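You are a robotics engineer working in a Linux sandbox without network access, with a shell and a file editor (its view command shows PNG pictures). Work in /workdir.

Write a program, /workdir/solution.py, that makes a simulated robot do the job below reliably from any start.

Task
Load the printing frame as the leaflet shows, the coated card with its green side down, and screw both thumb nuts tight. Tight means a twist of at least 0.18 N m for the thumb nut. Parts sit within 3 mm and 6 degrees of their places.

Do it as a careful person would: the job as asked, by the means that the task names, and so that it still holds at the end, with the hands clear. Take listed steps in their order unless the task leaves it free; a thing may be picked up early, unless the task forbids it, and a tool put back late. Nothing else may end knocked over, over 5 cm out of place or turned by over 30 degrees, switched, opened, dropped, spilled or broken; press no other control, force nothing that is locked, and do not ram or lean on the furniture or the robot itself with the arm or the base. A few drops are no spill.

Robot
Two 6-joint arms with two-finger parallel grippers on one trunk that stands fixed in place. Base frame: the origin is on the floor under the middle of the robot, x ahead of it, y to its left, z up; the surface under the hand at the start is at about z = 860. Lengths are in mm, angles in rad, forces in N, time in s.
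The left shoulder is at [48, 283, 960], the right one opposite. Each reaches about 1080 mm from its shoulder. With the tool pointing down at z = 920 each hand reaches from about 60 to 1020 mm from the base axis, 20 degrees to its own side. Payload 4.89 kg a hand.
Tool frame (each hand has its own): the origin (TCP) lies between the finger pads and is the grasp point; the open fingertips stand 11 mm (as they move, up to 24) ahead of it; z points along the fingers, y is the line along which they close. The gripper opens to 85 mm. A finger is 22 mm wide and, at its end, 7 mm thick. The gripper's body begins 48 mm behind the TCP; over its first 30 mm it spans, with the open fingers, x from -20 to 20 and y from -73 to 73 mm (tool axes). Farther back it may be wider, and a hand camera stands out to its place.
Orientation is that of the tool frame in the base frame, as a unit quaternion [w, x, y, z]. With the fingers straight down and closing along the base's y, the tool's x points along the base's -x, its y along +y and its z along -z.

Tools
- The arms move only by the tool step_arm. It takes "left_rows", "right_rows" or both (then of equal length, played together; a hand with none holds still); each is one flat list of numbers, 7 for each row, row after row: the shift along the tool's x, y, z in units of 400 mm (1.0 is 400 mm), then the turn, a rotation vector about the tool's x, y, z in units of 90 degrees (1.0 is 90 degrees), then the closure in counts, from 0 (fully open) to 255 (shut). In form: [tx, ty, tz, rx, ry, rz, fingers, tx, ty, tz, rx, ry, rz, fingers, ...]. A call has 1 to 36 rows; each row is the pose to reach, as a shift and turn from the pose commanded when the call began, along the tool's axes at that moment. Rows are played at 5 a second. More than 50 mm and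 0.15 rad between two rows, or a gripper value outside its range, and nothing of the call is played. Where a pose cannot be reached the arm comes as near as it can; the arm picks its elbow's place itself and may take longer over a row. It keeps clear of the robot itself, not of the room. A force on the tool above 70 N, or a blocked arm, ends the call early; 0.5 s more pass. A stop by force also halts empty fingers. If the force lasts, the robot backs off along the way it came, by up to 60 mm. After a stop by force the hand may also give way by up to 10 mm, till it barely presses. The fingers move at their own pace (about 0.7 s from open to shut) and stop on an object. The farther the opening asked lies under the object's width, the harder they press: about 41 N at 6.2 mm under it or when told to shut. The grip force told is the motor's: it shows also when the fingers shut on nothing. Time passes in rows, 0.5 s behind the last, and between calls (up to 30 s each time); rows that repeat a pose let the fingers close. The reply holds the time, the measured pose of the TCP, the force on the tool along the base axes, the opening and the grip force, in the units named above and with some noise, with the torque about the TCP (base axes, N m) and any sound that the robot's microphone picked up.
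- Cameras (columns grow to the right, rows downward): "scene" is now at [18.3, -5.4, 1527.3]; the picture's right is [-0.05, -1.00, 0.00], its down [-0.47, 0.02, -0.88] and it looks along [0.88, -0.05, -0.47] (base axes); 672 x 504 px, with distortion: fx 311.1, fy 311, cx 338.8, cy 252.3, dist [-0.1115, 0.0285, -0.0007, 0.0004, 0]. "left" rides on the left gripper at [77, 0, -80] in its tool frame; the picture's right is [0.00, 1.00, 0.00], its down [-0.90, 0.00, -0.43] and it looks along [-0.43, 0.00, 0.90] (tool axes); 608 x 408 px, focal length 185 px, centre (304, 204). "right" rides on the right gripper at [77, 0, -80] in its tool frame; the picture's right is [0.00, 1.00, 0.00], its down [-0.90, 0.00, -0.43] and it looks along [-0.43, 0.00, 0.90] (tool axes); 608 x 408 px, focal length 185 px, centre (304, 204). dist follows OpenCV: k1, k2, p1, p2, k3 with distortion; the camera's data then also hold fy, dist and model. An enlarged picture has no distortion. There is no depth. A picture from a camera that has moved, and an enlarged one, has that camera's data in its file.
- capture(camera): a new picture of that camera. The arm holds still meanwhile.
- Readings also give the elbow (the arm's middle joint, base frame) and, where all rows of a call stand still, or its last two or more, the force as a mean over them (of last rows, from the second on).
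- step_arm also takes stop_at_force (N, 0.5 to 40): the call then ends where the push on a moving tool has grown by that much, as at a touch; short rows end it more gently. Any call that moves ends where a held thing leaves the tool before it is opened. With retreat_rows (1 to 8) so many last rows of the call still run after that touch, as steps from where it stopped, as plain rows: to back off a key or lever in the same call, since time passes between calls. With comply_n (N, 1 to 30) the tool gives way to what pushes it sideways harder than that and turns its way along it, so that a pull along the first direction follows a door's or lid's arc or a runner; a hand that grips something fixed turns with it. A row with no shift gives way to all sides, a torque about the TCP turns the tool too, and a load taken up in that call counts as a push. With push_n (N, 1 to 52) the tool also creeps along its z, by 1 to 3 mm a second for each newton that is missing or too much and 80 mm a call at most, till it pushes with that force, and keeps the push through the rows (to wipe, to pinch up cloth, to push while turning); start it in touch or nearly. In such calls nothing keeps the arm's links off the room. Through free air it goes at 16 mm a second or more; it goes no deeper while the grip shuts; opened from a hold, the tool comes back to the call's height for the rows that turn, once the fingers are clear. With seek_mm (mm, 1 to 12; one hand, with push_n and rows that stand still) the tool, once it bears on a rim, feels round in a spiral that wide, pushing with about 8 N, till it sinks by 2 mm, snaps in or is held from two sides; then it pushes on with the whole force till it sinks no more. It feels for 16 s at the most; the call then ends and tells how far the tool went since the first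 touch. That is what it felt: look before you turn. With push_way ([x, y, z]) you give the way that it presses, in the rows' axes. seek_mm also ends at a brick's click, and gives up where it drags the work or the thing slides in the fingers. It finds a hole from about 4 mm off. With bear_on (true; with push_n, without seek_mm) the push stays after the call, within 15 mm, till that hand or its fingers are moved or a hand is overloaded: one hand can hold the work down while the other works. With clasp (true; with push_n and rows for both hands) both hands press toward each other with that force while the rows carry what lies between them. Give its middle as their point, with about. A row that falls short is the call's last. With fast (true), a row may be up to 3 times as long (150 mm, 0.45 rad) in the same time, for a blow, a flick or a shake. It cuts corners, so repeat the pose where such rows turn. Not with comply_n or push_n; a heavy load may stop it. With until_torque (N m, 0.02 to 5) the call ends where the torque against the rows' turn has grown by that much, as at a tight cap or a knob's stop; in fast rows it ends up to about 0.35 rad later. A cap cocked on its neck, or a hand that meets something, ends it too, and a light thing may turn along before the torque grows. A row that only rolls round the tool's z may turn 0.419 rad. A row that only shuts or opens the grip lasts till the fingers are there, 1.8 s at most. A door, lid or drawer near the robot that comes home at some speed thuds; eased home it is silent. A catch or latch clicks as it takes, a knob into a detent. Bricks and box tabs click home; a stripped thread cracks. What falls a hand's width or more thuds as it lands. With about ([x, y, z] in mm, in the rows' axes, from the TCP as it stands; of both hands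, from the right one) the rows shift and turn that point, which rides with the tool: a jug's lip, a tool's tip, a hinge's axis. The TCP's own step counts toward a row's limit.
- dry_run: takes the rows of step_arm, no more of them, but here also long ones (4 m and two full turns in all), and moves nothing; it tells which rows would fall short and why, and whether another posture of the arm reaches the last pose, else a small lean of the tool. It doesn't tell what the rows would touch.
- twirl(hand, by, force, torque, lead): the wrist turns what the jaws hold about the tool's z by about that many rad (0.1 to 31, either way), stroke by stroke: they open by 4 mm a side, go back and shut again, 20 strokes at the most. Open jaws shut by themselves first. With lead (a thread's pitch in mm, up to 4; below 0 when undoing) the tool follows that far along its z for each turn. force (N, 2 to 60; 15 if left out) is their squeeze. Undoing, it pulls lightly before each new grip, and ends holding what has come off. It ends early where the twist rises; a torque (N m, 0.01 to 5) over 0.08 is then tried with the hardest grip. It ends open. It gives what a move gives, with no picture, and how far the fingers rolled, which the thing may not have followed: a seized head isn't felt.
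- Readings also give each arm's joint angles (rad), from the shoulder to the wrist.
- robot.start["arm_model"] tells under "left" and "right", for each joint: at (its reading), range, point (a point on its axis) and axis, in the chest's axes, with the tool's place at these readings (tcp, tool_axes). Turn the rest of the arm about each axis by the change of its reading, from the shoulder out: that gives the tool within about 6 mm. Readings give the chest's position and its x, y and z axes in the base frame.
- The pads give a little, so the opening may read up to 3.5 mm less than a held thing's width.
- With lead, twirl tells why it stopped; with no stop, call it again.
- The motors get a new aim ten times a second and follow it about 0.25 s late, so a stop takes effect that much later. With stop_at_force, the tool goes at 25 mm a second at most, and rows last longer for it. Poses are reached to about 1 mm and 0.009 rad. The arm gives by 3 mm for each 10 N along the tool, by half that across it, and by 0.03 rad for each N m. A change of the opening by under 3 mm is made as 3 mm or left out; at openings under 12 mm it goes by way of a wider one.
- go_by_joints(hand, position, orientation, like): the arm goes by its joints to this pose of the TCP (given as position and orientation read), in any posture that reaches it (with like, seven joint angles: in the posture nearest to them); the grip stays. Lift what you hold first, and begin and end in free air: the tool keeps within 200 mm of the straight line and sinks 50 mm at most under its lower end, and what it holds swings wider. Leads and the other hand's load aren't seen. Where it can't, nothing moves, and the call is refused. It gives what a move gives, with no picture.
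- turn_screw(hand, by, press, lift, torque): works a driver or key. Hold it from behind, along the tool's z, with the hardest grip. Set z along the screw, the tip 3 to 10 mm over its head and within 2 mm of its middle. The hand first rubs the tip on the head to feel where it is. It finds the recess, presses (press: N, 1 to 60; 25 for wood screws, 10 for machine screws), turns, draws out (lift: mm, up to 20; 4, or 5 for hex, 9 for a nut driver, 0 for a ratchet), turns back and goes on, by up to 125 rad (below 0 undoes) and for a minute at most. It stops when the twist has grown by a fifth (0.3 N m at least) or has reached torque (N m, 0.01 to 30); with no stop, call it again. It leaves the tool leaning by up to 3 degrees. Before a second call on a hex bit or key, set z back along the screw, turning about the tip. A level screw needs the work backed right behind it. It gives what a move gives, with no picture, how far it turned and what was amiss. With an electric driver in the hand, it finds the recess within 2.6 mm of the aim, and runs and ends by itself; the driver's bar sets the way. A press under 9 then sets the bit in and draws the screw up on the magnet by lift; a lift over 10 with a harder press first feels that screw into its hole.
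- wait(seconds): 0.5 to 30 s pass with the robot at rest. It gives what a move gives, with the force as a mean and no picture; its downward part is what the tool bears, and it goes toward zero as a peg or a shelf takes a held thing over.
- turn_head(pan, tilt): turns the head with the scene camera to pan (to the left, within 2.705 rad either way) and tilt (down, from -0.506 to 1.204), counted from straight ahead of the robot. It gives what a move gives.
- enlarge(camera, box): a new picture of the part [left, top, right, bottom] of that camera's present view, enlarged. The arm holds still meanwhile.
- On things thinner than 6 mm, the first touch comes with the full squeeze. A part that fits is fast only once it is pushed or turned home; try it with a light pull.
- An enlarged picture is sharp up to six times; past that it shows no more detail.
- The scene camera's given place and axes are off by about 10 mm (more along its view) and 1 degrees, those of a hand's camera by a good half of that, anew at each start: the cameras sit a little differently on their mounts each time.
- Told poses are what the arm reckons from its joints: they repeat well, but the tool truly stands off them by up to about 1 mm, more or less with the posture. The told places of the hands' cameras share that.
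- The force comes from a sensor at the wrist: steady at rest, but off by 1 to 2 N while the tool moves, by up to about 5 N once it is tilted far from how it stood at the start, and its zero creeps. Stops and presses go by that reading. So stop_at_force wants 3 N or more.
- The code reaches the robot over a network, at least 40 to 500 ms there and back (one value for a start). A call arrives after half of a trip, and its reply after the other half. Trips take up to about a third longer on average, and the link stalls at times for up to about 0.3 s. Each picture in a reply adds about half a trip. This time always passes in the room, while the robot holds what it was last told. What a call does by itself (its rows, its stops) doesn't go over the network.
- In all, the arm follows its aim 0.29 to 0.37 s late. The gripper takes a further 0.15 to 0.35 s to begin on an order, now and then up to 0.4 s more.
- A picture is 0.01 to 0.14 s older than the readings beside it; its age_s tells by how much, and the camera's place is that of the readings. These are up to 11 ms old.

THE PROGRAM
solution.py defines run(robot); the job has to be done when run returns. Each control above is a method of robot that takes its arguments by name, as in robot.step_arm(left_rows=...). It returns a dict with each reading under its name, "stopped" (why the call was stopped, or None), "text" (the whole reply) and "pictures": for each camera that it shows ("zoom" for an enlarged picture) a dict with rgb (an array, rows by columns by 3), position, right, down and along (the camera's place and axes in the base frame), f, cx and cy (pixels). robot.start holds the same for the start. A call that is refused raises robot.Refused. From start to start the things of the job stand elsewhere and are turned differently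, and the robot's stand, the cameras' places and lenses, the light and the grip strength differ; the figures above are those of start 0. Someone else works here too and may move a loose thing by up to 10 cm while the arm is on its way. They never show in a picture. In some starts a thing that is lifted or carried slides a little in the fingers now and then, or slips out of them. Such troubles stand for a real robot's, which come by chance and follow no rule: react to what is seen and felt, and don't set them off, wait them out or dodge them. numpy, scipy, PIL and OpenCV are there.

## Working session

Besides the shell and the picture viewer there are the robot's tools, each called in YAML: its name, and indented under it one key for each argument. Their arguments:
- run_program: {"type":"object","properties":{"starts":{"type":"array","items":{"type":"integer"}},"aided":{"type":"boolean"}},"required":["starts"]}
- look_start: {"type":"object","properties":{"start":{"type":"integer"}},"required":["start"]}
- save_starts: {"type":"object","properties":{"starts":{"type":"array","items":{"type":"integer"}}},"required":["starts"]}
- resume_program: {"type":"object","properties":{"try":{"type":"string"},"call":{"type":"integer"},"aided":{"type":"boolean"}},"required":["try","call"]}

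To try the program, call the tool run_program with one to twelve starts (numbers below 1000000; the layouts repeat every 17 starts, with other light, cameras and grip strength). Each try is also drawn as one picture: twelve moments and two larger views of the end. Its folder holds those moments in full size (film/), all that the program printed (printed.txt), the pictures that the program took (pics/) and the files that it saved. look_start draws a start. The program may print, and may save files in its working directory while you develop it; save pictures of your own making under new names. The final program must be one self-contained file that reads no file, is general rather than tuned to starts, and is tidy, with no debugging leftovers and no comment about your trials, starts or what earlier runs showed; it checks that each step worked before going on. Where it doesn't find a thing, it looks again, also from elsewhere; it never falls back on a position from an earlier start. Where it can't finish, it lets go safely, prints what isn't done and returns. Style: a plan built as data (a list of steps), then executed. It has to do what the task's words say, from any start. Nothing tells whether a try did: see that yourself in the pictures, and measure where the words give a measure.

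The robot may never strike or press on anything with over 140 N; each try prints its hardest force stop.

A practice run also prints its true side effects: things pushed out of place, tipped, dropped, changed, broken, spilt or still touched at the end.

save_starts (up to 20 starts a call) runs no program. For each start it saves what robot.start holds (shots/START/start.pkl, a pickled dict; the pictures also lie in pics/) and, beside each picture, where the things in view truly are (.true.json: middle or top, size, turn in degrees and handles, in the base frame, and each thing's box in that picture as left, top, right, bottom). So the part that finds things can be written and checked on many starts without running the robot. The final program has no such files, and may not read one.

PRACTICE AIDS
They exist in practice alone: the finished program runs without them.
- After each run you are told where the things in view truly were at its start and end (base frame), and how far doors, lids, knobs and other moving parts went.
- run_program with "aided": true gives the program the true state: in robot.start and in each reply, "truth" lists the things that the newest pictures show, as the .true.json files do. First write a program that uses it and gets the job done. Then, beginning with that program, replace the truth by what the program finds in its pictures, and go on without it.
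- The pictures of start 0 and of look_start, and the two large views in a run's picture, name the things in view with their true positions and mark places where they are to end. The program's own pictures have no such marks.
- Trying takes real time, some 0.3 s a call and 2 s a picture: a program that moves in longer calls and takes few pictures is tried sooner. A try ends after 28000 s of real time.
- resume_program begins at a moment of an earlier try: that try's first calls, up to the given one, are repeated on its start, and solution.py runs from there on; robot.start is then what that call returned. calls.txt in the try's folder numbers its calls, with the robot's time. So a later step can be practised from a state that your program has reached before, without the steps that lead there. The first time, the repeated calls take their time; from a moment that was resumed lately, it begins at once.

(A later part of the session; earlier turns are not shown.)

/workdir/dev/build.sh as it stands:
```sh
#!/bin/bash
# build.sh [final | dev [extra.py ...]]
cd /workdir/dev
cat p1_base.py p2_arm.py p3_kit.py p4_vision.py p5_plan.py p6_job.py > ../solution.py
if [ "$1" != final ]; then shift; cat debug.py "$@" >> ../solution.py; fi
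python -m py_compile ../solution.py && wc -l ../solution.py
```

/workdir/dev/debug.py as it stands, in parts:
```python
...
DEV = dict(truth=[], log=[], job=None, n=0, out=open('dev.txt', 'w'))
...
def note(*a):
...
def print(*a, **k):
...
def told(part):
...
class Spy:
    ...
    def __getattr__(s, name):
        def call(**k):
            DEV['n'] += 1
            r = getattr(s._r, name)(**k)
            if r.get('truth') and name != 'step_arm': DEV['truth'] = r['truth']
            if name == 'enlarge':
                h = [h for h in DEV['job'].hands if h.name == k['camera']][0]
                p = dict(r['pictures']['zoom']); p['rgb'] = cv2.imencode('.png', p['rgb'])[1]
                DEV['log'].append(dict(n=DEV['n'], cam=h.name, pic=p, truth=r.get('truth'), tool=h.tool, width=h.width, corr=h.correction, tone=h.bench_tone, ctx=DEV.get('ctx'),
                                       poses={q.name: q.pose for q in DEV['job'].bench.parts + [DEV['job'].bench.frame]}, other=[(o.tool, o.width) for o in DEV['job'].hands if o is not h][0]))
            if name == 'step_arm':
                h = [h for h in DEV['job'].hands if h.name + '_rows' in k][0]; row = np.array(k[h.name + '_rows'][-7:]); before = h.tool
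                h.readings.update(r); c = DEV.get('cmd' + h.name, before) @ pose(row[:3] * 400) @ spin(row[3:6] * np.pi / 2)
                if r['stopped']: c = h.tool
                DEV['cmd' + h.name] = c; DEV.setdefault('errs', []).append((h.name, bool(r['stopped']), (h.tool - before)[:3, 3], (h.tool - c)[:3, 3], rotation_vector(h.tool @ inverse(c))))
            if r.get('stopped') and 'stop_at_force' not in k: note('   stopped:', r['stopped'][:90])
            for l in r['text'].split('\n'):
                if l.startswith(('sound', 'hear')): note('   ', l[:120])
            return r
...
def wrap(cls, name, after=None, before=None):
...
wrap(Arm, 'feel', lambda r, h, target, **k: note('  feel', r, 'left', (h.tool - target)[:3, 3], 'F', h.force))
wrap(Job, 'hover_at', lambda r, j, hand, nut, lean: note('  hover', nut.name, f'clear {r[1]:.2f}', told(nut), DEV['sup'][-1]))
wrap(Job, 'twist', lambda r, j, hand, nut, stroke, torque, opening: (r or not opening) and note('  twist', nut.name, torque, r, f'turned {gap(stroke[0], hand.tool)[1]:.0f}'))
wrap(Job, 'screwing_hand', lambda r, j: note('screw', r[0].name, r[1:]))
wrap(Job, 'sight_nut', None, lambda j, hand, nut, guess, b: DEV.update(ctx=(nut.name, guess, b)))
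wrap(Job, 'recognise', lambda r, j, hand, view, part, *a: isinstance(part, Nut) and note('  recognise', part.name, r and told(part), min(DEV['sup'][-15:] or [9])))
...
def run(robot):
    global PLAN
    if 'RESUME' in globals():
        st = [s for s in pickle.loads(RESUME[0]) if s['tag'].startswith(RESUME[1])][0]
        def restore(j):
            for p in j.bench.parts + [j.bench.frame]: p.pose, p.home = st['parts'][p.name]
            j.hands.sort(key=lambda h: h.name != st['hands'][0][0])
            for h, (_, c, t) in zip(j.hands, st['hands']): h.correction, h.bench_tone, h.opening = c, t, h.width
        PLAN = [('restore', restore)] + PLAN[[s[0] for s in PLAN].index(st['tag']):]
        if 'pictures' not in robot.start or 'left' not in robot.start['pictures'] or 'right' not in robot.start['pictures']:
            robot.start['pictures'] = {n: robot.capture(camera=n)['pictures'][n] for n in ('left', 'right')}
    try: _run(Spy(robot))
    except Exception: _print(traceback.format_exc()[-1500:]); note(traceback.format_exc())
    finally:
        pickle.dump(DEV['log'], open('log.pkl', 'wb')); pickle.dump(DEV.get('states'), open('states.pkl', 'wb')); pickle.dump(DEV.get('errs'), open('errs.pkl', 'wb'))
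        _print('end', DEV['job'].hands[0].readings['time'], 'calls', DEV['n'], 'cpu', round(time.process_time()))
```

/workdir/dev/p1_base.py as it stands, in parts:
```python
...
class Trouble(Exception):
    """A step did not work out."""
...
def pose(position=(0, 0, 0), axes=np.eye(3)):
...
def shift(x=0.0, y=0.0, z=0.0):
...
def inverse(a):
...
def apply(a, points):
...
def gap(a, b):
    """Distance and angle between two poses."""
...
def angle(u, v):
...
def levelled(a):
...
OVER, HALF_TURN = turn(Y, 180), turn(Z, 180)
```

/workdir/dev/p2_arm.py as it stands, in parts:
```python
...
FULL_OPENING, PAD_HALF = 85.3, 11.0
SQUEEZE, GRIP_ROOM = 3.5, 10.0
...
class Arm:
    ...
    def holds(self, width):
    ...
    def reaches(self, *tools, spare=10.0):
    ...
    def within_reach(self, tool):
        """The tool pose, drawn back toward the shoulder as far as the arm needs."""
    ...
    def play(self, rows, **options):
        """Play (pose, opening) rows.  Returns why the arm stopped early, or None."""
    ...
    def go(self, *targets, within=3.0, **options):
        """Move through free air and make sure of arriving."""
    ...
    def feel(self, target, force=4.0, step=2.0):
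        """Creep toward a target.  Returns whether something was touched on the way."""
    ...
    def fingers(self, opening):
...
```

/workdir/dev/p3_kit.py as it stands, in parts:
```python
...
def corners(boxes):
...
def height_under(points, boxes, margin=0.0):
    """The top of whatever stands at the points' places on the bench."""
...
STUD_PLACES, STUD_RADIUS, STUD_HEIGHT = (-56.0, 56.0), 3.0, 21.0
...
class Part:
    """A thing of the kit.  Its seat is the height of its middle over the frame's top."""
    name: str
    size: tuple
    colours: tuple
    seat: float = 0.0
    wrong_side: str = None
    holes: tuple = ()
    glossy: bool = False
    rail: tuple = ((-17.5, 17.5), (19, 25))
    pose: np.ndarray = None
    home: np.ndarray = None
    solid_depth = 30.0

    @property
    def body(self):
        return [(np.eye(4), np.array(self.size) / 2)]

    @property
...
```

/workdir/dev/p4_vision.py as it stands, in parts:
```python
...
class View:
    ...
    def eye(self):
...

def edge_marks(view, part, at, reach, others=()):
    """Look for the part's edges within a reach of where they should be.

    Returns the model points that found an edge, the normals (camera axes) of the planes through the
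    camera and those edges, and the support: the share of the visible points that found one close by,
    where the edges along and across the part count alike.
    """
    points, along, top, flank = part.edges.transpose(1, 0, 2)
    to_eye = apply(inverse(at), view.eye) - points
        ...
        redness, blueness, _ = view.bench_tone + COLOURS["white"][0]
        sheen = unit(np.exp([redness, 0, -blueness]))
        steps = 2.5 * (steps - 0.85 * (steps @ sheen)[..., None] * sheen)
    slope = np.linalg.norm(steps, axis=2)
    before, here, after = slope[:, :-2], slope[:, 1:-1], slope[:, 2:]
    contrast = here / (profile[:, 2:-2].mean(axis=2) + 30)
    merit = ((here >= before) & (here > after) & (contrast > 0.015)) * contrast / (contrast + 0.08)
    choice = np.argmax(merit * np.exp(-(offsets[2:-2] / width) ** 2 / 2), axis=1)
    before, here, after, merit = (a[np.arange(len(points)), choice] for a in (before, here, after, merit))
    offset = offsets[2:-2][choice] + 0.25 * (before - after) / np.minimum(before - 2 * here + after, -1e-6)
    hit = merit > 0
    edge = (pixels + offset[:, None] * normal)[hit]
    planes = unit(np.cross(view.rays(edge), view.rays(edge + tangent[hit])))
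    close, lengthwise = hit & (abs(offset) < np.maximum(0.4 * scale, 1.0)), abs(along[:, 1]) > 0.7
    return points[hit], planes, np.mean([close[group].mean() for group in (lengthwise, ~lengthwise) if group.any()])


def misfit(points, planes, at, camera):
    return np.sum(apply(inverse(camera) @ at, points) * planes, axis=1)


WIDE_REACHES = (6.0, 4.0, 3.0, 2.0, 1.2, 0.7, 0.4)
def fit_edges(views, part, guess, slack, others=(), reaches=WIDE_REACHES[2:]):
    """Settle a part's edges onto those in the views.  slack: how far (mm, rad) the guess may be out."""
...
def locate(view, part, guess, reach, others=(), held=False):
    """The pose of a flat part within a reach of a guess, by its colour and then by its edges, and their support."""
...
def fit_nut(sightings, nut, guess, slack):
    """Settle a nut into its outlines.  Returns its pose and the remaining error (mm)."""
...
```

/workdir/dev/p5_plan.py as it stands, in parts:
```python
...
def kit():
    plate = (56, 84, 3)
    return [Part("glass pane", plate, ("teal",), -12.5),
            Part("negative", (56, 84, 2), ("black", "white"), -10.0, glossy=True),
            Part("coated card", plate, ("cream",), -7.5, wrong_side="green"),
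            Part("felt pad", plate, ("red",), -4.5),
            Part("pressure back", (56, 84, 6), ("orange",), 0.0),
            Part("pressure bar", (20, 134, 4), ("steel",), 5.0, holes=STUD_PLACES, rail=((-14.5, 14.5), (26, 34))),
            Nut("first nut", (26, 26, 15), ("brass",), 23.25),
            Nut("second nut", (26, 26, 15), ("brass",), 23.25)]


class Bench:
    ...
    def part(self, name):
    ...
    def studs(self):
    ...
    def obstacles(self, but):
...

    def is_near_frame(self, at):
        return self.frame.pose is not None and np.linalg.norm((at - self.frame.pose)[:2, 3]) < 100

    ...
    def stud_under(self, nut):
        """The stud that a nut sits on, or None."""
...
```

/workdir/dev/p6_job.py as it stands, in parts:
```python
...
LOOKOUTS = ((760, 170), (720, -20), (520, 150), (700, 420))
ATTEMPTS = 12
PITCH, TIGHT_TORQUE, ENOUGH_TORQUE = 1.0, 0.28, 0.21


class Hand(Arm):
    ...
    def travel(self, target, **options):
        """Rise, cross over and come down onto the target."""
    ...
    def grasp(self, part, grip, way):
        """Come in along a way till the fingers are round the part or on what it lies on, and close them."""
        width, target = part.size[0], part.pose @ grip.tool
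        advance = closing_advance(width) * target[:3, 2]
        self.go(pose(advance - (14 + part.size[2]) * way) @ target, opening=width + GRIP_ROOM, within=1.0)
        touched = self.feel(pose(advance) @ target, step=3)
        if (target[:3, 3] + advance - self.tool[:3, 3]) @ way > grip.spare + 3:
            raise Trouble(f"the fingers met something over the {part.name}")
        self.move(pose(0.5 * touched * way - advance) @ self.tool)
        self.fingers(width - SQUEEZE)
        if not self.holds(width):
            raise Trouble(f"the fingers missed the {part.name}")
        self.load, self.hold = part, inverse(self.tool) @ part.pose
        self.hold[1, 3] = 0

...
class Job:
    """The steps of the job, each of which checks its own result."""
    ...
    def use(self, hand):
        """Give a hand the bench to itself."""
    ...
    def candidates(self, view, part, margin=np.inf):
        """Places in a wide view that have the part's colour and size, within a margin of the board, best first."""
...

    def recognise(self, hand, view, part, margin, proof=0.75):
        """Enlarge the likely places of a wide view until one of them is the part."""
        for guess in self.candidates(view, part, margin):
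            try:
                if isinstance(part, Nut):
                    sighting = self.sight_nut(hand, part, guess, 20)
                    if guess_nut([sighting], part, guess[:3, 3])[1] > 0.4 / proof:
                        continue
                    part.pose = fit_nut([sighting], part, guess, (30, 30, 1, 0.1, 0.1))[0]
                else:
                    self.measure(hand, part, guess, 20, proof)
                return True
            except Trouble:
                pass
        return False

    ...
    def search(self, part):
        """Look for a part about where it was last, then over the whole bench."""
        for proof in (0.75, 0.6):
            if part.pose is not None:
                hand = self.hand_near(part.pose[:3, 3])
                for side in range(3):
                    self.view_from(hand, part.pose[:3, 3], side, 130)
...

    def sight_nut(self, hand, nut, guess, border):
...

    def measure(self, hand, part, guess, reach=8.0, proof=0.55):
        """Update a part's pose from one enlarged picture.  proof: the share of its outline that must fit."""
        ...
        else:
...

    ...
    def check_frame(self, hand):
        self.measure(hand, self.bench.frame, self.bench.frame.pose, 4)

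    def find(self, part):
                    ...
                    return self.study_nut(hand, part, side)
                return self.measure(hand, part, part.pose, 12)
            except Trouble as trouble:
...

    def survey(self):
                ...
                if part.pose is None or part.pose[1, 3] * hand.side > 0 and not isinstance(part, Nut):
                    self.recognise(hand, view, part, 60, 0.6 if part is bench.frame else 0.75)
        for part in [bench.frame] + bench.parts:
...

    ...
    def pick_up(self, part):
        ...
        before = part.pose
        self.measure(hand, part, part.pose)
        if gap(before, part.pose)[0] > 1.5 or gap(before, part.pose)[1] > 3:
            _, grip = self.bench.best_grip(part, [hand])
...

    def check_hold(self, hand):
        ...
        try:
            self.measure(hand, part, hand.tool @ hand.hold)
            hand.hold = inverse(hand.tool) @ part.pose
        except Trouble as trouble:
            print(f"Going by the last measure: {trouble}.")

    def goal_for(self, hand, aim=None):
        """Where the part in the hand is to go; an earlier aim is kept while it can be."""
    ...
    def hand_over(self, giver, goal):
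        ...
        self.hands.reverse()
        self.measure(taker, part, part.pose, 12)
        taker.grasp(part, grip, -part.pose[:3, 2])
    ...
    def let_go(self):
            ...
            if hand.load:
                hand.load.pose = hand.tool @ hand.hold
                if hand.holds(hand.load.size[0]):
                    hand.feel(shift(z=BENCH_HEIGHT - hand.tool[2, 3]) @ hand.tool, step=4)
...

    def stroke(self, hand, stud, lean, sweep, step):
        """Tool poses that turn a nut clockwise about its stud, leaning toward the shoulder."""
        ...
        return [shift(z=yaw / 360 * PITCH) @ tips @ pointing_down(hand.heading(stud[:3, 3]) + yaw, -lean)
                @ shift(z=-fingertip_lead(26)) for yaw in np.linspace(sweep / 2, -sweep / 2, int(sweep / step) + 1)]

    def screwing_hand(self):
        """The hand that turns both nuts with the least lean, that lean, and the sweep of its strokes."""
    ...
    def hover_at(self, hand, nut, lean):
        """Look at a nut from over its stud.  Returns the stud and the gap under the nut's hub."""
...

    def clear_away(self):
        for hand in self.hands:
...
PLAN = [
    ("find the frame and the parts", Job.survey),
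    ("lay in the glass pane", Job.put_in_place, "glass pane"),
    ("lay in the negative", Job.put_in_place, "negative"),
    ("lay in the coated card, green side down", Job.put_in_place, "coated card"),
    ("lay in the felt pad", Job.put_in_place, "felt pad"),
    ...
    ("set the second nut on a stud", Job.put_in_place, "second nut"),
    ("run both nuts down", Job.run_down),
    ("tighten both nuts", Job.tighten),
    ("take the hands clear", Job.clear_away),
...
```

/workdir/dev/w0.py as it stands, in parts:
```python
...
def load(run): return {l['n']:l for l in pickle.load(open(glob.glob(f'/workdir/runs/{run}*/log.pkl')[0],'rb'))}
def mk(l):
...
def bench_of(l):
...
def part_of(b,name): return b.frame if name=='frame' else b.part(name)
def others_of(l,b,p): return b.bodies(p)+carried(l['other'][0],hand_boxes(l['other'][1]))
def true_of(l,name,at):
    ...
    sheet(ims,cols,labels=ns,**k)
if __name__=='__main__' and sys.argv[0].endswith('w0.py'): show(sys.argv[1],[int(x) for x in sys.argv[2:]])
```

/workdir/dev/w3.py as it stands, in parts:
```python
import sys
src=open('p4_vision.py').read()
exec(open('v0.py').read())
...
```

View /workdir/pics/m.png

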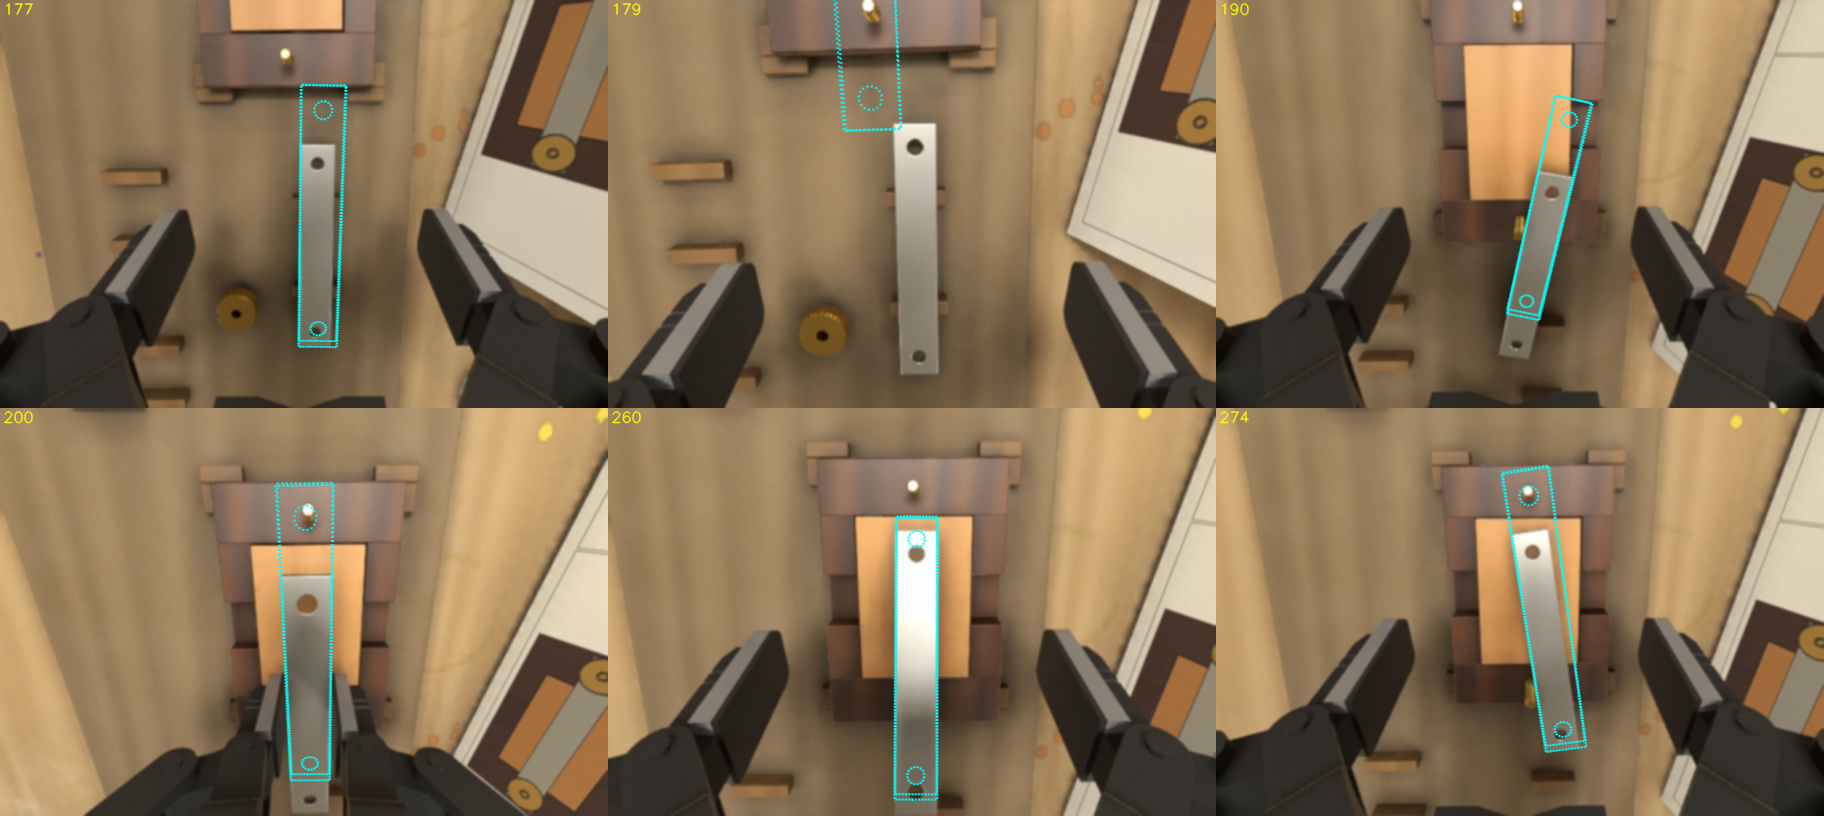

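```bash
cd /workdir/dev; cat > w6.py <<'E'
exec(open('w0.py').read().split("if __name__")[0])
src=open('p4_vision.py').read()
a=src.index('def edge_marks'); b=src.index('def misfit')
exec(src[a:b].replace('def edge_marks','def em2').replace("    close, lengthwise =","    return offset,scale,merit,along\n    close, lengthwise ="))
rng=np.random.default_rng(0); out=[]
for run in sys.argv[1].split(','):
  L=load(run)
  for n,l in L.items():
    if not l['ctx'] or 'nut' in l['ctx'][0] or l['pic']['f']<190: continue
    b=bench_of(l); p=part_of(b,l['ctx'][0]); v=mk(l); held=l['width']<60 or l['other'][1]<60
    t=true_of(l,p.name,l['ctx'][1])
    if not t: continue
    oth=others_of(l,b,p)
    for k in range(3):
        g=l['ctx'][1] if k==0 else shift(*(rng.normal(size=3)*(8,25,0)+(0,0,25*(k-1))))@l['ctx'][1]
        try:
            if p.name=='frame':
                at,sup=fit_edges([v],p,levelled(g),(4,4,4,.004,.004,.02),oth,WIDE_REACHES[1:])
            else: at,sup=locate(v,p,g,l['ctx'][2],oth,held)
        except Trouble as e: continue
        under=OVER if apply(inverse(at),v.eye)[2]<0 else np.eye(4)
        r=em2(v,p,at@under,0.4,oth)
        if len(r)==3: continue
        out.append((run,n,k,p.name,at[:3,3]-t['centre'],sup,r))
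pickle.dump(out,open('/tmp/w6.pkl','wb'))
E
time python w6.py 016,017; cat > w7.py <<'E'
import pickle,numpy as np
np.set_printoptions(precision=2,suppress=True,linewidth=200)
out=pickle.load(open('/tmp/w6.pkl','rb'))
def sup(r,th,grp):
    off,scale,merit,along=r; c=0.08*merit/(1-merit)
    close=(c>th)&(abs(off)<np.maximum(.4*scale,1)); lw=abs(along[:,1])>.7
    return np.mean([close[g].mean() for g in (lw,~lw) if g.any()]) if grp else close.mean()
for name in sorted({o[3] for o in out}):
    print(name)
    for th,grp in ((.015,1),(.03,1),(.045,1),(.06,1),(.03,0)):
        good=sorted(sup(o[6],th,grp) for o in out if o[3]==name and np.linalg.norm(o[4][:2])<3.5 and abs(o[4][2])<6)
        bad=sorted(sup(o[6],th,grp) for o in out if o[3]==name and np.linalg.norm(o[4])>9)
        print('  ',th,grp,len(good),np.array(good[:5]),len(bad),np.array(bad[-5:]))
E
python w7.py
```

```text
coated card
   0.015 1 41 [0.7  0.87 0.87 0.89 0.91] 9 [0.61 0.69 0.72 0.82 0.93]
   0.03 1 41 [0.68 0.86 0.87 0.87 0.9 ] 9 [0.5  0.62 0.71 0.72 0.9 ]
   0.045 1 41 [0.68 0.85 0.85 0.86 0.87] 9 [0.49 0.58 0.64 0.71 0.87]
   0.06 1 41 [0.68 0.82 0.83 0.83 0.83] 9 [0.49 0.55 0.59 0.71 0.83]
   0.03 0 41 [0.72 0.85 0.87 0.88 0.88] 9 [0.57 0.6  0.61 0.75 0.86]
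felt pad
   0.015 1 27 [0.85 0.85 0.88 0.88 0.89] 7 [0.41 0.63 0.77 0.89 0.89]
   0.03 1 27 [0.85 0.85 0.85 0.85 0.88] 7 [0.37 0.46 0.71 0.84 0.87]
   0.045 1 27 [0.85 0.85 0.85 0.85 0.88] 7 [0.32 0.45 0.69 0.81 0.87]
   0.06 1 27 [0.85 0.85 0.85 0.85 0.88] 7 [0.32 0.42 0.65 0.76 0.81]
   0.03 0 27 [0.87 0.87 0.87 0.87 0.87] 7 [0.48 0.65 0.75 0.83 0.89]
frame
   0.015 1 133 [0.53 0.64 0.68 0.69 0.69] 195 [0.7  0.73 0.74 0.78 0.78]
   0.03 1 133 [0.4  0.64 0.66 0.67 0.67] 195 [0.67 0.68 0.7  0.74 0.74]
   0.045 1 133 [0.35 0.6  0.6  0.61 0.63] 195 [0.64 0.68 0.7  0.7  0.74]
   0.06 1 133 [0.3  0.48 0.51 0.53 0.57] 195 [0.63 0.63 0.66 0.67 0.74]
   0.03 0 133 [0.49 0.64 0.65 0.65 0.66] 195 [0.66 0.68 0.7  0.74 0.74]
glass pane
   0.015 1 53 [0.78 0.85 0.99 0.99 0.99] 19 [0.85 0.86 0.9  0.9  0.95]
   0.03 1 53 [0.74 0.84 0.99 0.99 0.99] 19 [0.8  0.81 0.82 0.85 0.94]
   0.045 1 53 [0.73 0.81 0.99 0.99 0.99] 19 [0.77 0.79 0.81 0.84 0.94]
   0.06 1 53 [0.62 0.8  0.98 0.98 0.98] 19 [0.74 0.76 0.81 0.82 0.93]
   0.03 0 53 [0.83 0.86 0.99 0.99 0.99] 19 [0.8  0.83 0.87 0.93 0.94]
negative
   0.015 1 22 [0.85 0.85 0.85 0.86 0.87] 13 [0.76 0.82 0.82 0.84 0.84]
   0.03 1 22 [0.85 0.85 0.85 0.86 0.86] 13 [0.57 0.76 0.77 0.77 0.82]
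   0.045 1 22 [0.8  0.84 0.84 0.84 0.86] 13 [0.53 0.74 0.74 0.76 0.81]
   0.06 1 22 [0.77 0.84 0.84 0.84 0.86] 13 [0.53 0.62 0.66 0.74 0.81]
   0.03 0 22 [0.81 0.81 0.81 0.83 0.84] 13 [0.65 0.66 0.72 0.77 0.82]
pressure back
   0.015 1 86 [0.75 0.79 0.86 0.86 0.86] 26 [0.89 0.89 0.9  0.91 0.97]
   0.03 1 86 [0.75 0.77 0.84 0.86 0.86] 26 [0.88 0.88 0.89 0.89 0.95]
   0.045 1 86 [0.75 0.75 0.78 0.8  0.8 ] 26 [0.85 0.87 0.88 0.89 0.95]
   0.06 1 86 [0.74 0.75 0.76 0.76 0.77] 26 [0.81 0.82 0.85 0.89 0.9 ]
   0.03 0 86 [0.77 0.77 0.83 0.84 0.85] 26 [0.86 0.86 0.88 0.89 0.94]
pressure bar
   0.015 1 74 [0.7  0.75 0.8  0.81 0.82] 53 [0.74 0.84 0.95 0.97 1.  ]
   0.03 1 74 [0.69 0.71 0.75 0.76 0.78] 53 [0.72 0.84 0.95 0.97 1.  ]
   0.045 1 74 [0.68 0.71 0.75 0.76 0.77] 53 [0.71 0.84 0.95 0.97 1.  ]
   0.06 1 74 [0.68 0.71 0.75 0.75 0.77] 53 [0.71 0.84 0.95 0.97 1.  ]
   0.03 0 74 [0.76 0.78 0.79 0.83 0.84] 53 [0.84 0.89 0.97 0.98 1.  ]
real	2m58.510s
user	2m56.027s
sys	0m1.734s
```

```bash
cd /workdir/dev; cat >> w7.py <<'E'
print()
for o in out:
    s=sup(o[6],.03,1)
    if np.linalg.norm(o[4])>9 and s>(.62 if o[3]=='frame' else .74): print(o[:4],o[4],'%.2f'%s,len(o[6][0]))
    elif np.linalg.norm(o[4])<7 and s<.76 and o[2]==0 and o[3]!='frame': print('  GOOD',o[:4],o[4],'%.2f'%s,len(o[6][0]))
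E
python w7.py | sed -n '44,$p'
```

```text
('016', 57, 2, 'glass pane') [-7.17 -1.71 21.53] 0.85 185
('016', 88, 2, 'glass pane') [ 3.25  7.36 11.46] 0.81 153
('016', 117, 2, 'glass pane') [10.38 26.62 35.98] 0.94 97
('016', 145, 2, 'glass pane') [-7.17  1.27 21.39] 0.80 147
('016', 172, 2, 'negative') [-8.08  0.16 21.38] 0.76 185
('016', 238, 2, 'coated card') [ -6.71 -15.    23.84] 0.90 112
('016', 269, 1, 'frame') [  1.06 -27.17 -12.28] 0.63 222
('016', 274, 2, 'felt pad') [-6.37  3.01 20.26] 0.87 187
('016', 305, 2, 'frame') [ -9.43 -25.33  13.41] 0.63 208
('016', 310, 2, 'pressure back') [-5.51  3.13 18.64] 0.88 187
('016', 342, 2, 'pressure back') [ 3.93 18.11 20.61] 0.88 112
('016', 421, 2, 'pressure back') [ 5.83 20.06 34.81] 0.89 135
('016', 460, 1, 'frame') [ -8.91 -44.07  -7.39] 0.68 118
('016', 465, 2, 'pressure back') [-5.92  2.05 18.71] 0.87 187
('016', 499, 2, 'pressure back') [-6.52 17.11 21.24] 0.89 113
('016', 531, 2, 'pressure back') [-6.01  3.7  19.  ] 0.79 188
('016', 609, 1, 'pressure bar') [-0.74 -0.09 -9.51] 0.97 60
('016', 703, 1, 'pressure bar') [ -1.64   3.34 -10.7 ] 0.84 74
('016', 715, 1, 'frame') [ -1.16 -26.72  -2.1 ] 0.74 178
('016', 750, 0, 'pressure bar') [ -1.1    0.67 -10.3 ] 1.00 68
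('016', 761, 1, 'frame') [ -1.2  -26.8   -2.17] 0.70 180
('017', 51, 2, 'glass pane') [-6.56 -0.1  20.1 ] 0.82 184
('017', 71, 2, 'negative') [ -9.16 -19.68  25.09] 0.77 110
('017', 74, 2, 'negative') [ -2.68 -27.03  35.9 ] 0.77 87
('017', 86, 2, 'negative') [ 0.11 -0.31 10.49] 0.82 223
('017', 109, 1, 'frame') [  6.07 -23.59  -2.95] 0.74 208
('017', 133, 2, 'felt pad') [-5.72  1.15 22.23] 0.84 149
('017', 152, 2, 'pressure back') [ 7.24 24.66 29.19] 0.95 104
  GOOD ('017', 179, 0, 'pressure bar') [-1.25  5.29 -0.18] 0.67 236
('017', 310, 1, 'pressure bar') [-0.81  0.29 -9.48] 0.95 59
('017', 325, 2, 'frame') [-7.38 -5.76 27.8 ] 0.67 116
```

```bash
cd /workdir/dev; python - <<'E'
def sub(f,*pairs):
    s=open(f).read()
    for a,b in pairs:
        assert s.count(a)==1,(f,a,s.count(a))
        s=s.replace(a,b)
    open(f,'w').write(s)
open('sub.py','w').write('''def sub(f,*pairs):
    s=open(f).read()
    for a,b in pairs:
        assert s.count(a)==1,(f,a,s.count(a))
        s=s.replace(a,b)
    open(f,'w').write(s)
''')
sub('p4_vision.py',("""    before, here, after, merit = (a[np.arange(len(points)), choice] for a in (before, here, after, merit))
""","""    before, here, after, merit, contrast = (values[np.arange(len(points)), choice]
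                                            for values in (before, here, after, merit, contrast))
"""),
("""    close, lengthwise = hit & (abs(offset) < np.maximum(0.4 * scale, 1.0)), abs(along[:, 1]) > 0.7
""","""    close = hit & (contrast > 0.03) & (abs(offset) < np.maximum(0.4 * scale, 1.0))
    lengthwise = abs(along[:, 1]) > 0.7
"""))
sub('p5_plan.py',("""    def is_near_frame(self, at):""",'''    def settled(self, part, at):
        """About where a part comes to lie that falls from a pose."""
        if self.frame.pose is None or part is self.frame:
            return at
        ground = height_under(apply(at, corners(part.body) / 2), self.obstacles(part)).mean()
        return shift(z=ground + part.size[2] / 2 + 3 - at[2, 3]) @ levelled(at)

    def is_near_frame(self, at):'''))
sub('p6_job.py',
("""        for guess in self.candidates(view, part, margin):
            try:
""","""        for guess in self.candidates(view, part, margin):
            guess = self.bench.settled(part, guess)
            try:
"""),
("def recognise(self, hand, view, part, margin, proof=0.75):","def recognise(self, hand, view, part, margin, proof=PROOF):"),
("for proof in (0.75, 0.6):","for proof in (PROOF, WEAK_PROOF):"),
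("0.6 if part is bench.frame else 0.75)","WEAK_PROOF if part is bench.frame else PROOF)"),
("guess, reach=8.0, proof=0.55):","guess, reach=8.0, proof=PROOF):"),
("self.bench.frame.pose, 4)","self.bench.frame.pose, 4, WEAK_PROOF)"),
("return self.measure(hand, part, part.pose, 12)","return self.measure(hand, part, part.pose, 12, PROOF if side < 2 else WEAK_PROOF)"),
("        self.measure(hand, part, part.pose)\n","        self.measure(hand, part, part.pose, 8, WEAK_PROOF)\n"),
("self.measure(taker, part, part.pose, 12)","self.measure(taker, part, part.pose, 12, WEAK_PROOF)"),
("ATTEMPTS = 12\n","ATTEMPTS = 12\nPROOF, WEAK_PROOF = 0.72, 0.55\n"),
("""        try:
            self.measure(hand, part, hand.tool @ hand.hold)
            hand.hold = inverse(hand.tool) @ part.pose
        except Trouble as trouble:
            print(f"Going by the last measure: {trouble}.")
""","""        for reach, proof in ((8, PROOF), (25, PROOF), (8, WEAK_PROOF)):
            try:
                self.measure(hand, part, hand.tool @ hand.hold, reach, proof)
                hand.hold = inverse(hand.tool) @ part.pose
                return
            except Trouble as trouble:
                print(f"Looking again: {trouble}.")
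"""),
("""                hand.load.pose = hand.tool @ hand.hold
""","""                hand.load.pose = self.bench.settled(hand.load, hand.tool @ hand.hold)
"""),
("self.fingers(width - SQUEEZE)","self.fingers(width - part.squeeze)"),
)
s=open('p6_job.py').read()
a=s.index("    def screwing_hand(self):"); b=s.index("    def clear_away(self):")
s=s[:a]+'''    def hover_at(self, nut):
        """Bring the hand that turns a nut with the least lean over it, and look at the nut.

        Returns the hand, the poses of one stroke and the gap under the nut's hub.
        """
        bench = self.bench
        index = int(np.argmin([gap(stud, nut.pose)[0] for stud in bench.studs]))
        for lean, hand in product(range(0, 26, 2), self.hands):
            if hand.reaches(*self.stroke(hand, bench.studs[index], lean), spare=8):
                break
        else:
            raise Trouble(f"the {nut.name} is out of reach")
        over = shift(z=30) @ self.stroke(hand, bench.studs[index], lean)[0]
        self.use(hand).travel(hand.within_reach(over), opening=FULL_OPENING)
        self.check_frame(hand)
        stud = bench.studs[index]
        guess = stud @ shift(z=nut.pose[2, 3] - stud[2, 3])
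        nut.pose, error = fit_nut([self.sight_nut(hand, nut, guess, 12)], nut, guess, (0.1, 0.1, 5, 0.01, 0.01))
        if error > 0.8 or bench.stud_under(nut) is None:
            raise Trouble(f"the {nut.name} is not on its stud")
        bar = bench.part("pressure bar")
        clear = nut.pose[2, 3] - stud[2, 3] + nut.HUB_END - bar.seat - bar.face_height
        return hand, self.stroke(hand, stud, lean), clear

    def twist(self, hand, nut, stroke, torque, opening):
        """Grip the nut and make one stroke.  Returns whether it resisted with that torque."""
        width = nut.size[0]
        if np.linalg.norm((hand.tool - stroke[0])[:3, 3]) > 20:
            hand.go(shift(z=22) @ stroke[0], opening=width + GRIP_ROOM, within=1.0)
            if hand.feel(stroke[0], force=5, step=4):
                raise Trouble(f"the fingers met something at the {nut.name}")
        hand.fingers(opening)
        if not hand.holds(width):
            raise Trouble(f"the fingers missed the {nut.name}")
        stopped = hand.play([(tool, opening) for tool in stroke[1:]], until_torque=torque)
        hand.fingers(width + GRIP_ROOM)
        return stopped is not None

    def run_down(self, name):
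        """Turn a nut down until it is just clear of the bar."""
        nut = self.bench.part(name)
        for _ in range(5):
            hand, stroke, clear = self.hover_at(nut)
            if clear < 1.2:
                return
            for _ in range(int((clear - 0.6) / PITCH * 360 / SWEEP)):
                if self.twist(hand, nut, stroke[::2], 0.15, nut.size[0] - SQUEEZE):
                    break
                hand.play([(tool, hand.opening) for tool in stroke[-1::-2] + stroke[:1]])
        raise Trouble(f"the {nut.name} does not go down its stud")

    def tighten(self):
        """Tighten the nuts by turns, so that the bar stays level, until both resist firmly."""
        for torque in [TIGHT_TORQUE] * 10 + [ENOUGH_TORQUE] * 10:
            tight = []
            for nut in self.bench.nuts:
                hand, stroke, _ = self.hover_at(nut)
                tight.append(self.twist(hand, nut, stroke, torque, 0))
            if all(tight):
                break
        else:
            raise Trouble("the nuts do not get tight")
        if sum(self.hover_at(nut)[2] for nut in self.bench.nuts) > 2.0:
            raise Trouble("a nut is stuck before it bears on the bar")

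'''+s[b:]
open('p6_job.py','w').write(s)
sub('p6_job.py',("def stroke(self, hand, stud, lean, sweep, step):","def stroke(self, hand, stud, lean):"),
("np.linspace(sweep / 2, -sweep / 2, int(sweep / step) + 1)]","np.linspace(SWEEP / 2, -SWEEP / 2, 35)]"),
("PITCH, TIGHT_TORQUE, ENOUGH_TORQUE = 1.0, 0.28, 0.21","PITCH, SWEEP, TIGHT_TORQUE, ENOUGH_TORQUE = 1.0, 120, 0.28, 0.21"),
("""    ("run both nuts down", Job.run_down),
""","""    ("run the first nut down", Job.run_down, "first nut"),
    ("run the second nut down", Job.run_down, "second nut"),
"""))
sub('p3_kit.py',("    glossy: bool = False\n","    glossy: bool = False\n    squeeze: float = SQUEEZE\n"))
sub('p5_plan.py',("""holes=STUD_PLACES, rail=((-14.5, 14.5), (26, 34))),""","""holes=STUD_PLACES, squeeze=7.0,
                 rail=((-14.5, 14.5), (26, 34))),"""))
sub('debug.py',("""wrap(Job, 'hover_at', lambda r, j, hand, nut, lean: note('  hover', nut.name, f'clear {r[1]:.2f}', told(nut), DEV['sup'][-1]))""",
"""wrap(Job, 'hover_at', lambda r, j, nut: note('  hover', r[0].name, nut.name, f'lean {angle(r[1][0][:3, 2], -Z):.0f} clear {r[2]:.2f}', told(nut), DEV['sup'][-1]))"""),
("wrap(Job, 'screwing_hand', lambda r, j: note('screw', r[0].name, r[1:]))\n",""),
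("""            if r.get('stopped') and 'stop_at_force' not in k""","""            if name == 'step_arm' and (DEV.get('tw') and not 'stop_at_force' in k): note('    ', len(k[h.name + '_rows']) // 7, 'F', h.force, 'M', np.array(h.readings[h.name + '_moment']) * 100, h.width, h.readings[h.name + '_grasp_force'])
            if r.get('stopped') and 'stop_at_force' not in k"""),
("""wrap(Job, 'twist', lambda r, j, hand, nut, stroke, torque, opening: (r or not opening) and note('  twist', nut.name, torque, r, f'turned {gap(stroke[0], hand.tool)[1]:.0f}'))""",
"""wrap(Job, 'twist', lambda r, j, hand, nut, stroke, torque, opening: (DEV.update(tw=0), (r or not opening) and note('  twist', nut.name, torque, r, f'turned {gap(stroke[0], hand.tool)[1]:.0f}')), lambda *a: DEV.update(tw=1))"""),
("PLAN = [('restore', restore)] + PLAN[[s[0] for s in PLAN].index(st['tag']):]","PLAN = [('restore', restore)] + PLAN[[s[0].startswith(RESUME[-1]) for s in PLAN].index(True):]"))
E
cat > res.py <<'E'
import sys,glob,pickle
b=open(glob.glob(f'/workdir/runs/{sys.argv[1]}*/states.pkl')[0],'rb').read()
print([(s['n'],s['tag'][:22]) for s in pickle.loads(b) if s['tag'].startswith(sys.argv[2])])
open('/tmp/res.py','w').write(f"RESUME=({b!r},{', '.join(map(repr,sys.argv[2:]))})\n")
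E
python res.py 017 'run both' 'run the first'; ./build.sh dev /tmp/res.py; sed -n '369,373p' ../runs/017_start0/calls.txt
```

```text
[(371, 'run both nuts down')]
1474 ../solution.py
369 543.9 s enlarge
370 548.2 s step_arm
371 548.3 s enlarge
372 550.8 s step_arm
373 550.8 s enlarge
```

resume_program:
  try: "017_start0"
  call: 371
  aided: true

```text
start 0: the program ran to its end; ended at 1319 s after 291 calls; force stops 0; side effects: none; picture: runs/018_start0/film.png
truly, at the start (base frame, mm): glass pane middle [885.0, 225.0, 879.0], turned -90.0 degrees; fern negative middle [780.0, 110.0, 879.0], turned -90.0 degrees; coated card middle [780.0, 225.0, 879.0], turned -90.0 degrees; felt pad middle [780.0, -285.0, 879.0], turned -90.0 degrees; pressure back middle [780.0, -165.0, 881.0], turned -90.0 degrees; pressure bar middle [890.0, -190.0, 880.0], turned -90.0 degrees; thumb nut middle [839.0, -231.0, 875.0], turned -97.0 degrees; thumb nut middle [725.0, -331.0, 875.0], turned 2.0 degrees; yellow t-shirt middle [791.0, 420.0, 892.0], its own corners (two of the hem, then the upper outer ends) [[736.0, 382.0, 861.0], [775.0, 404.0, 861.0], [872.0, 372.0, 865.0], [753.0, 511.0, 861.0]], the middle of its top edge [868.0, 467.0, 869.0], 23% lying open; paint rag middle [807.0, -457.0, 861.0], its own corners [[887.0, -529.0, 861.0], [878.0, -382.0, 863.0], [731.0, -387.0, 863.0], [740.0, -535.0, 862.0]], 100% lying open
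truly, at the end (base frame, mm): pressure back middle [873.0, -21.0, 885.0], turned -91.0 degrees; pressure bar middle [872.0, -23.0, 890.0], turned -91.0 degrees; thumb nut middle [874.0, 34.0, 899.0], turned 179.0 degrees; thumb nut middle [871.0, -78.0, 899.0], turned 38.0 degrees; yellow t-shirt middle [791.0, 420.0, 892.0], its own corners (two of the hem, then the upper outer ends) [[736.0, 382.0, 861.0], [775.0, 404.0, 861.0], [872.0, 372.0, 865.0], [753.0, 511.0, 861.0]], the middle of its top edge [868.0, 467.0, 869.0], 23% lying open; blue fern tea towel middle [611.0, -714.0, 880.0], its own corners [[496.0, -801.0, 863.0], [640.0, -759.0, 861.0], [740.0, -683.0, 874.0], [545.0, -680.0, 861.0]], 30% lying open
truly, parts that move: painting bench top left drawer slides from 0 (shut) to 601 (open) mm: 0 at the start, 0 to 0 on the way, 0 at the end; ultrasonic run key slides from 0 (shut) to 4 (open) mm: -0 at the start, -0 to -0 on the way, -0 at the end; painting bench top right drawer slides from 0 (shut) to 601 (open) mm: 0 at the start, 0 to 0 on the way, 0 at the end; painting bench bottom right drawer slides from 0 (shut) to 601 (open) mm: 0 at the start, 0 to 0 on the way, 0 at the end; painting bench bottom left drawer slides from 0 (shut) to 601 (open) mm: 0 at the start, 0 to 0 on the way, 0 at the end
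end 1318.7 calls 289 cpu 5
```

```bash
cd /workdir; wc -l runs/018_start0/dev.txt; cut -c1-150 runs/018_start0/dev.txt | sed -n '1,30p'; echo ...; grep -n -v "^ *[0-9.]* #[0-9]*      " runs/018_start0/dev.txt | grep -v "sees frame\|feel False" | cut -c1-150 | sed -n '1,70p'
```

```text
249 runs/018_start0/dev.txt
 548.3 #0 >> Done: restore.
 548.3 #0 == run the first nut down
 552.5 #2   r sees frame [873.8 -18.4 883.2] yaw -0.7 tilt 0.0 | err [-1.2  1.6 -3.8] yaw 0 tilt 0 [0.85]
 552.5 #3   hover right first nut lean 0 clear 5.65 [873.2 -74.4 906.1] yaw -0.7 tilt 0.0 | err [-0.8  1.6 -2.6] yaw -58 tilt 0 0.31
 554.8 #4      2 F [-0.3  0.7  0.5] M [-12.  -6.  -5.] 36.0 0.1
 557.0 #5   feel False left [-0.4  0.6  0.4] F [0.3 0.3 1. ]
 558.4 #6      1 F [4.3 0.9 2.1] M [-3.  4. -2.] 25.5 18.5
 562.5 #7      17 F [ 5.4 -3.1  2.4] M [-2. -7.  1.] 25.2 18.2
 564.4 #8      1 F [-0.3  0.   0.2] M [-2. -7. -1.] 36.4 0.1
 570.3 #10      1 F [7.5 1.6 1.6] M [-9. -4. -2.] 25.2 18.5
 575.0 #11      17 F [ 5.  -3.4  0.2] M [ 1. -7.  0.] 25.2 19.2
 576.8 #12      1 F [-0.1  0.  -0.2] M [-4. -1. -2.] 36.0 0.1
 583.3 #14      1 F [3.8 1.8 0.9] M [-21.  13.  -5.] 25.2 19.0
 589.5 #15      17 F [ 4.9 -2.4  0.6] M [-17.  -5.   2.] 25.2 18.4
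 591.3 #16      1 F [0.  1.4 0.6] M [-23.  -1.  -1.] 36.0 0.0
 597.5 #18      1 F [0.3 0.5 0.7] M [-10.  -2.  -3.] 24.8 19.3
 602.0 #19      17 F [ 2.2 -4.6  0.7] M [-25.   6.  -3.] 24.8 18.9
 603.8 #20      1 F [0.4 0.8 0.1] M [-15.   5.  -2.] 36.0 0.0
 609.8 #22      1 F [0.3 0.9 0.7] M [-16.  -1.  -3.] 24.8 18.8
 613.9 #23      17 F [ 3.3 -4.3  0.7] M [-15.   2.  -1.] 24.8 19.4
 615.7 #24      1 F [0.1 1.  0.3] M [-17.   3.  -4.] 36.4 0.0
 621.9 #26      1 F [0.5 0.8 0.7] M [-16.   4.  -3.] 24.8 18.7
 626.1 #27      17 F [ 4.1 -4.8  0.8] M [-32.   5.   0.] 24.8 19.0
 627.9 #28      1 F [-0.2  0.9  0.5] M [-14.  -3.  -3.] 36.4 0.0
 633.9 #30      1 F [0.5 0.4 0.3] M [-10.   3.  -3.] 24.8 19.2
 639.6 #31      17 F [ 0.3 -7.2  0.9] M [-29.   3.   1.] 24.8 18.7
 641.4 #32      1 F [0.  0.9 0.4] M [-15.   1.  -4.] 36.4 0.1
 647.6 #34      1 F [0.  0.3 0.5] M [-5.  0. -4.] 25.5 18.3
 652.6 #35      17 F [ 1.3 -4.9  0.4] M [-30.   1.   0.] 25.2 16.9
 654.4 #36      1 F [0.1 0.7 0.3] M [-14.   1.  -5.] 36.4 0.0
...
1: 548.3 #0 >> Done: restore.
2: 548.3 #0 == run the first nut down
4: 552.5 #3   hover right first nut lean 0 clear 5.65 [873.2 -74.4 906.1] yaw -0.7 tilt 0.0 | err [-0.8  1.6 -2.6] yaw -58 tilt 0 0.31
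53: 748.5 #68   hover right first nut lean 0 clear 1.12 [870.1 -73.8 902.3] yaw -1.0 tilt 0.0 | err [-0.9  1.2 -1.5] yaw -6 tilt 0 0.33
54: 748.5 #68 >> Done: run the first nut down.
55: 748.5 #68 == run the second nut down
57: 757.7 #72   hover left second nut lean 2 clear 7.17 [872.9  36.3 907.7] yaw -1.1 tilt 0.0 | err [ 1.  -0.7 -1. ] yaw 20 tilt 0 0.5
116: 980.9 #148    stopped: stopped in row 13 (left hand): the torque grew by the amount asked; the commanded pose is 
118: 982.3 #149   twist second nut 0.15 True turned 77
120: 985.7 #152   hover left second nut lean 4 clear 0.99 [873.4  36.  901.8] yaw -1.6 tilt 0.0 | err [ 0.4 -1.  -1. ] yaw -55 tilt 0 0.49
121: 985.7 #152 >> Done: run the second nut down.
122: 985.7 #152 == tighten both nuts
124: 995.3 #156   hover right first nut lean 0 clear 1.29 [869.5 -75.1 903. ] yaw -1.4 tilt 0.1 | err [-0.5 -0.1 -0.7] yaw -7 tilt 0 0.31
130:1010.7 #161   twist first nut 0.28 False turned 120
132:1019.9 #165   hover left second nut lean 2 clear 1.10 [873.3  35.2 901.6] yaw -1.0 tilt 0.0 | err [ 1.3 -0.8 -1.1] yaw -50 tilt 0 0.48
138:1035.9 #170   twist second nut 0.28 False turned 120
140:1046.1 #175   hover right first nut lean 0 clear 1.00 [869.8 -76.4 903.5] yaw -1.8 tilt 0.1 | err [-1.2 -0.4 -0.2] yaw 55 tilt 0 0.35
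147:1062.7 #181   twist first nut 0.28 False turned 120
149:1071.8 #185   hover left second nut lean 4 clear 0.76 [874.4  34.4 901.3] yaw -2.0 tilt 0.0 | err [ 0.4 -0.6 -1.4] yaw 22 tilt 0 0.48
154:1085.4 #189    stopped: stopped in row 34 (left hand): the torque grew by the amount asked; the commanded pose is 
156:1086.8 #190   twist second nut 0.28 True turned 116
158:1095.8 #194   hover right first nut lean 0 clear 0.59 [869.5 -76.7 902.3] yaw -1.9 tilt 0.0 | err [-1.5  0.3 -1.5] yaw -64 tilt 0 0.2
164:1111.7 #199   twist first nut 0.28 False turned 120
166:1120.8 #203   hover left second nut lean 4 clear 0.43 [874.4  34.4 901.2] yaw -2.0 tilt 0.0 | err [ 0.4 -0.6 -0.5] yaw 88 tilt 0 0.49
171:1128.1 #207    stopped: stopped in row 3 (left hand): the torque grew by the amount asked; the commanded pose is n
173:1129.7 #208   twist second nut 0.28 True turned 3
175:1138.7 #212   hover right first nut lean 0 clear -0.12 [869.6 -77.1 902.2] yaw -1.9 tilt 0.0 | err [-1.4 -0.1 -0.5] yaw -3 tilt 0 0.23
181:1153.8 #217   twist first nut 0.28 False turned 120
183:1163.0 #221   hover left second nut lean 4 clear 0.19 [874.2  34.4 900.9] yaw -1.9 tilt 0.0 | err [ 1.2 -0.6 -0.8] yaw 88 tilt 0 0.48
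188:1169.2 #225    stopped: stopped in row 4 (left hand): the torque grew by the amount asked; the commanded pose is n
190:1171.0 #226   twist second nut 0.28 True turned 4
192:1180.0 #230   hover right first nut lean 0 clear -0.30 [869.3 -77.  901.3] yaw -1.9 tilt 0.0 | err [-1.7 -0.  -1.5] yaw 56 tilt 0 0.25
198:1195.6 #235   twist first nut 0.28 False turned 120
200:1204.8 #239   hover left second nut lean 4 clear 0.18 [874.1  34.1 900.9] yaw -1.9 tilt 0.0 | err [ 1.1 -0.9 -0.8] yaw 89 tilt 0 0.5
205:1211.1 #243    stopped: stopped in row 4 (left hand): the torque grew by the amount asked; the commanded pose is n
207:1212.3 #244   twist second nut 0.28 True turned 5
209:1221.3 #248   hover right first nut lean 0 clear -0.74 [869.6 -77.1 900.7] yaw -1.9 tilt 0.0 | err [-1.4  0.9 -2.1] yaw -63 tilt 0 0.26
215:1236.9 #253   twist first nut 0.28 False turned 120
217:1246.0 #257   hover left second nut lean 4 clear 0.34 [874.6  34.  901.1] yaw -2.0 tilt 0.0 | err [ 0.5 -0.  -0.7] yaw 89 tilt 0 0.47
222:1253.1 #261    stopped: stopped in row 4 (left hand): the torque grew by the amount asked; the commanded pose is n
224:1254.5 #262   twist second nut 0.28 True turned 5
226:1263.5 #266   hover right first nut lean 0 clear -0.93 [869.9 -77.6 900.8] yaw -1.9 tilt 0.0 | err [-1.1  0.4 -0.9] yaw -3 tilt 0 0.24
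231:1276.2 #270    stopped: stopped in row 18 (right hand): the torque grew by the amount asked; the commanded pose is
233:1277.5 #271   twist first nut 0.28 True turned 60
235:1286.7 #275   hover left second nut lean 4 clear 0.40 [873.9  33.6 901. ] yaw -1.8 tilt 0.0 | err [ 0.9 -0.4 -0.7] yaw -90 tilt 0 0.49
240:1294.0 #279    stopped: stopped in row 4 (left hand): the torque grew by the amount asked; the commanded pose is n
242:1295.4 #280   twist second nut 0.28 True turned 6
244:1304.4 #284   hover right first nut lean 0 clear -1.06 [869.7 -77.4 900.2] yaw -2.0 tilt 0.0 | err [-1.3  0.6 -1.5] yaw -52 tilt 0 0.27
246:1313.7 #288   hover left second nut lean 4 clear 0.30 [874.8  33.7 900.6] yaw -2.1 tilt 0.0 | err [ 0.8 -0.3 -1.1] yaw 89 tilt 0 0.47
247:1313.7 #288 >> Done: tighten both nuts.
248:1313.7 #288 == take the hands clear
249:1318.7 #289 >> Done: take the hands clear.
```

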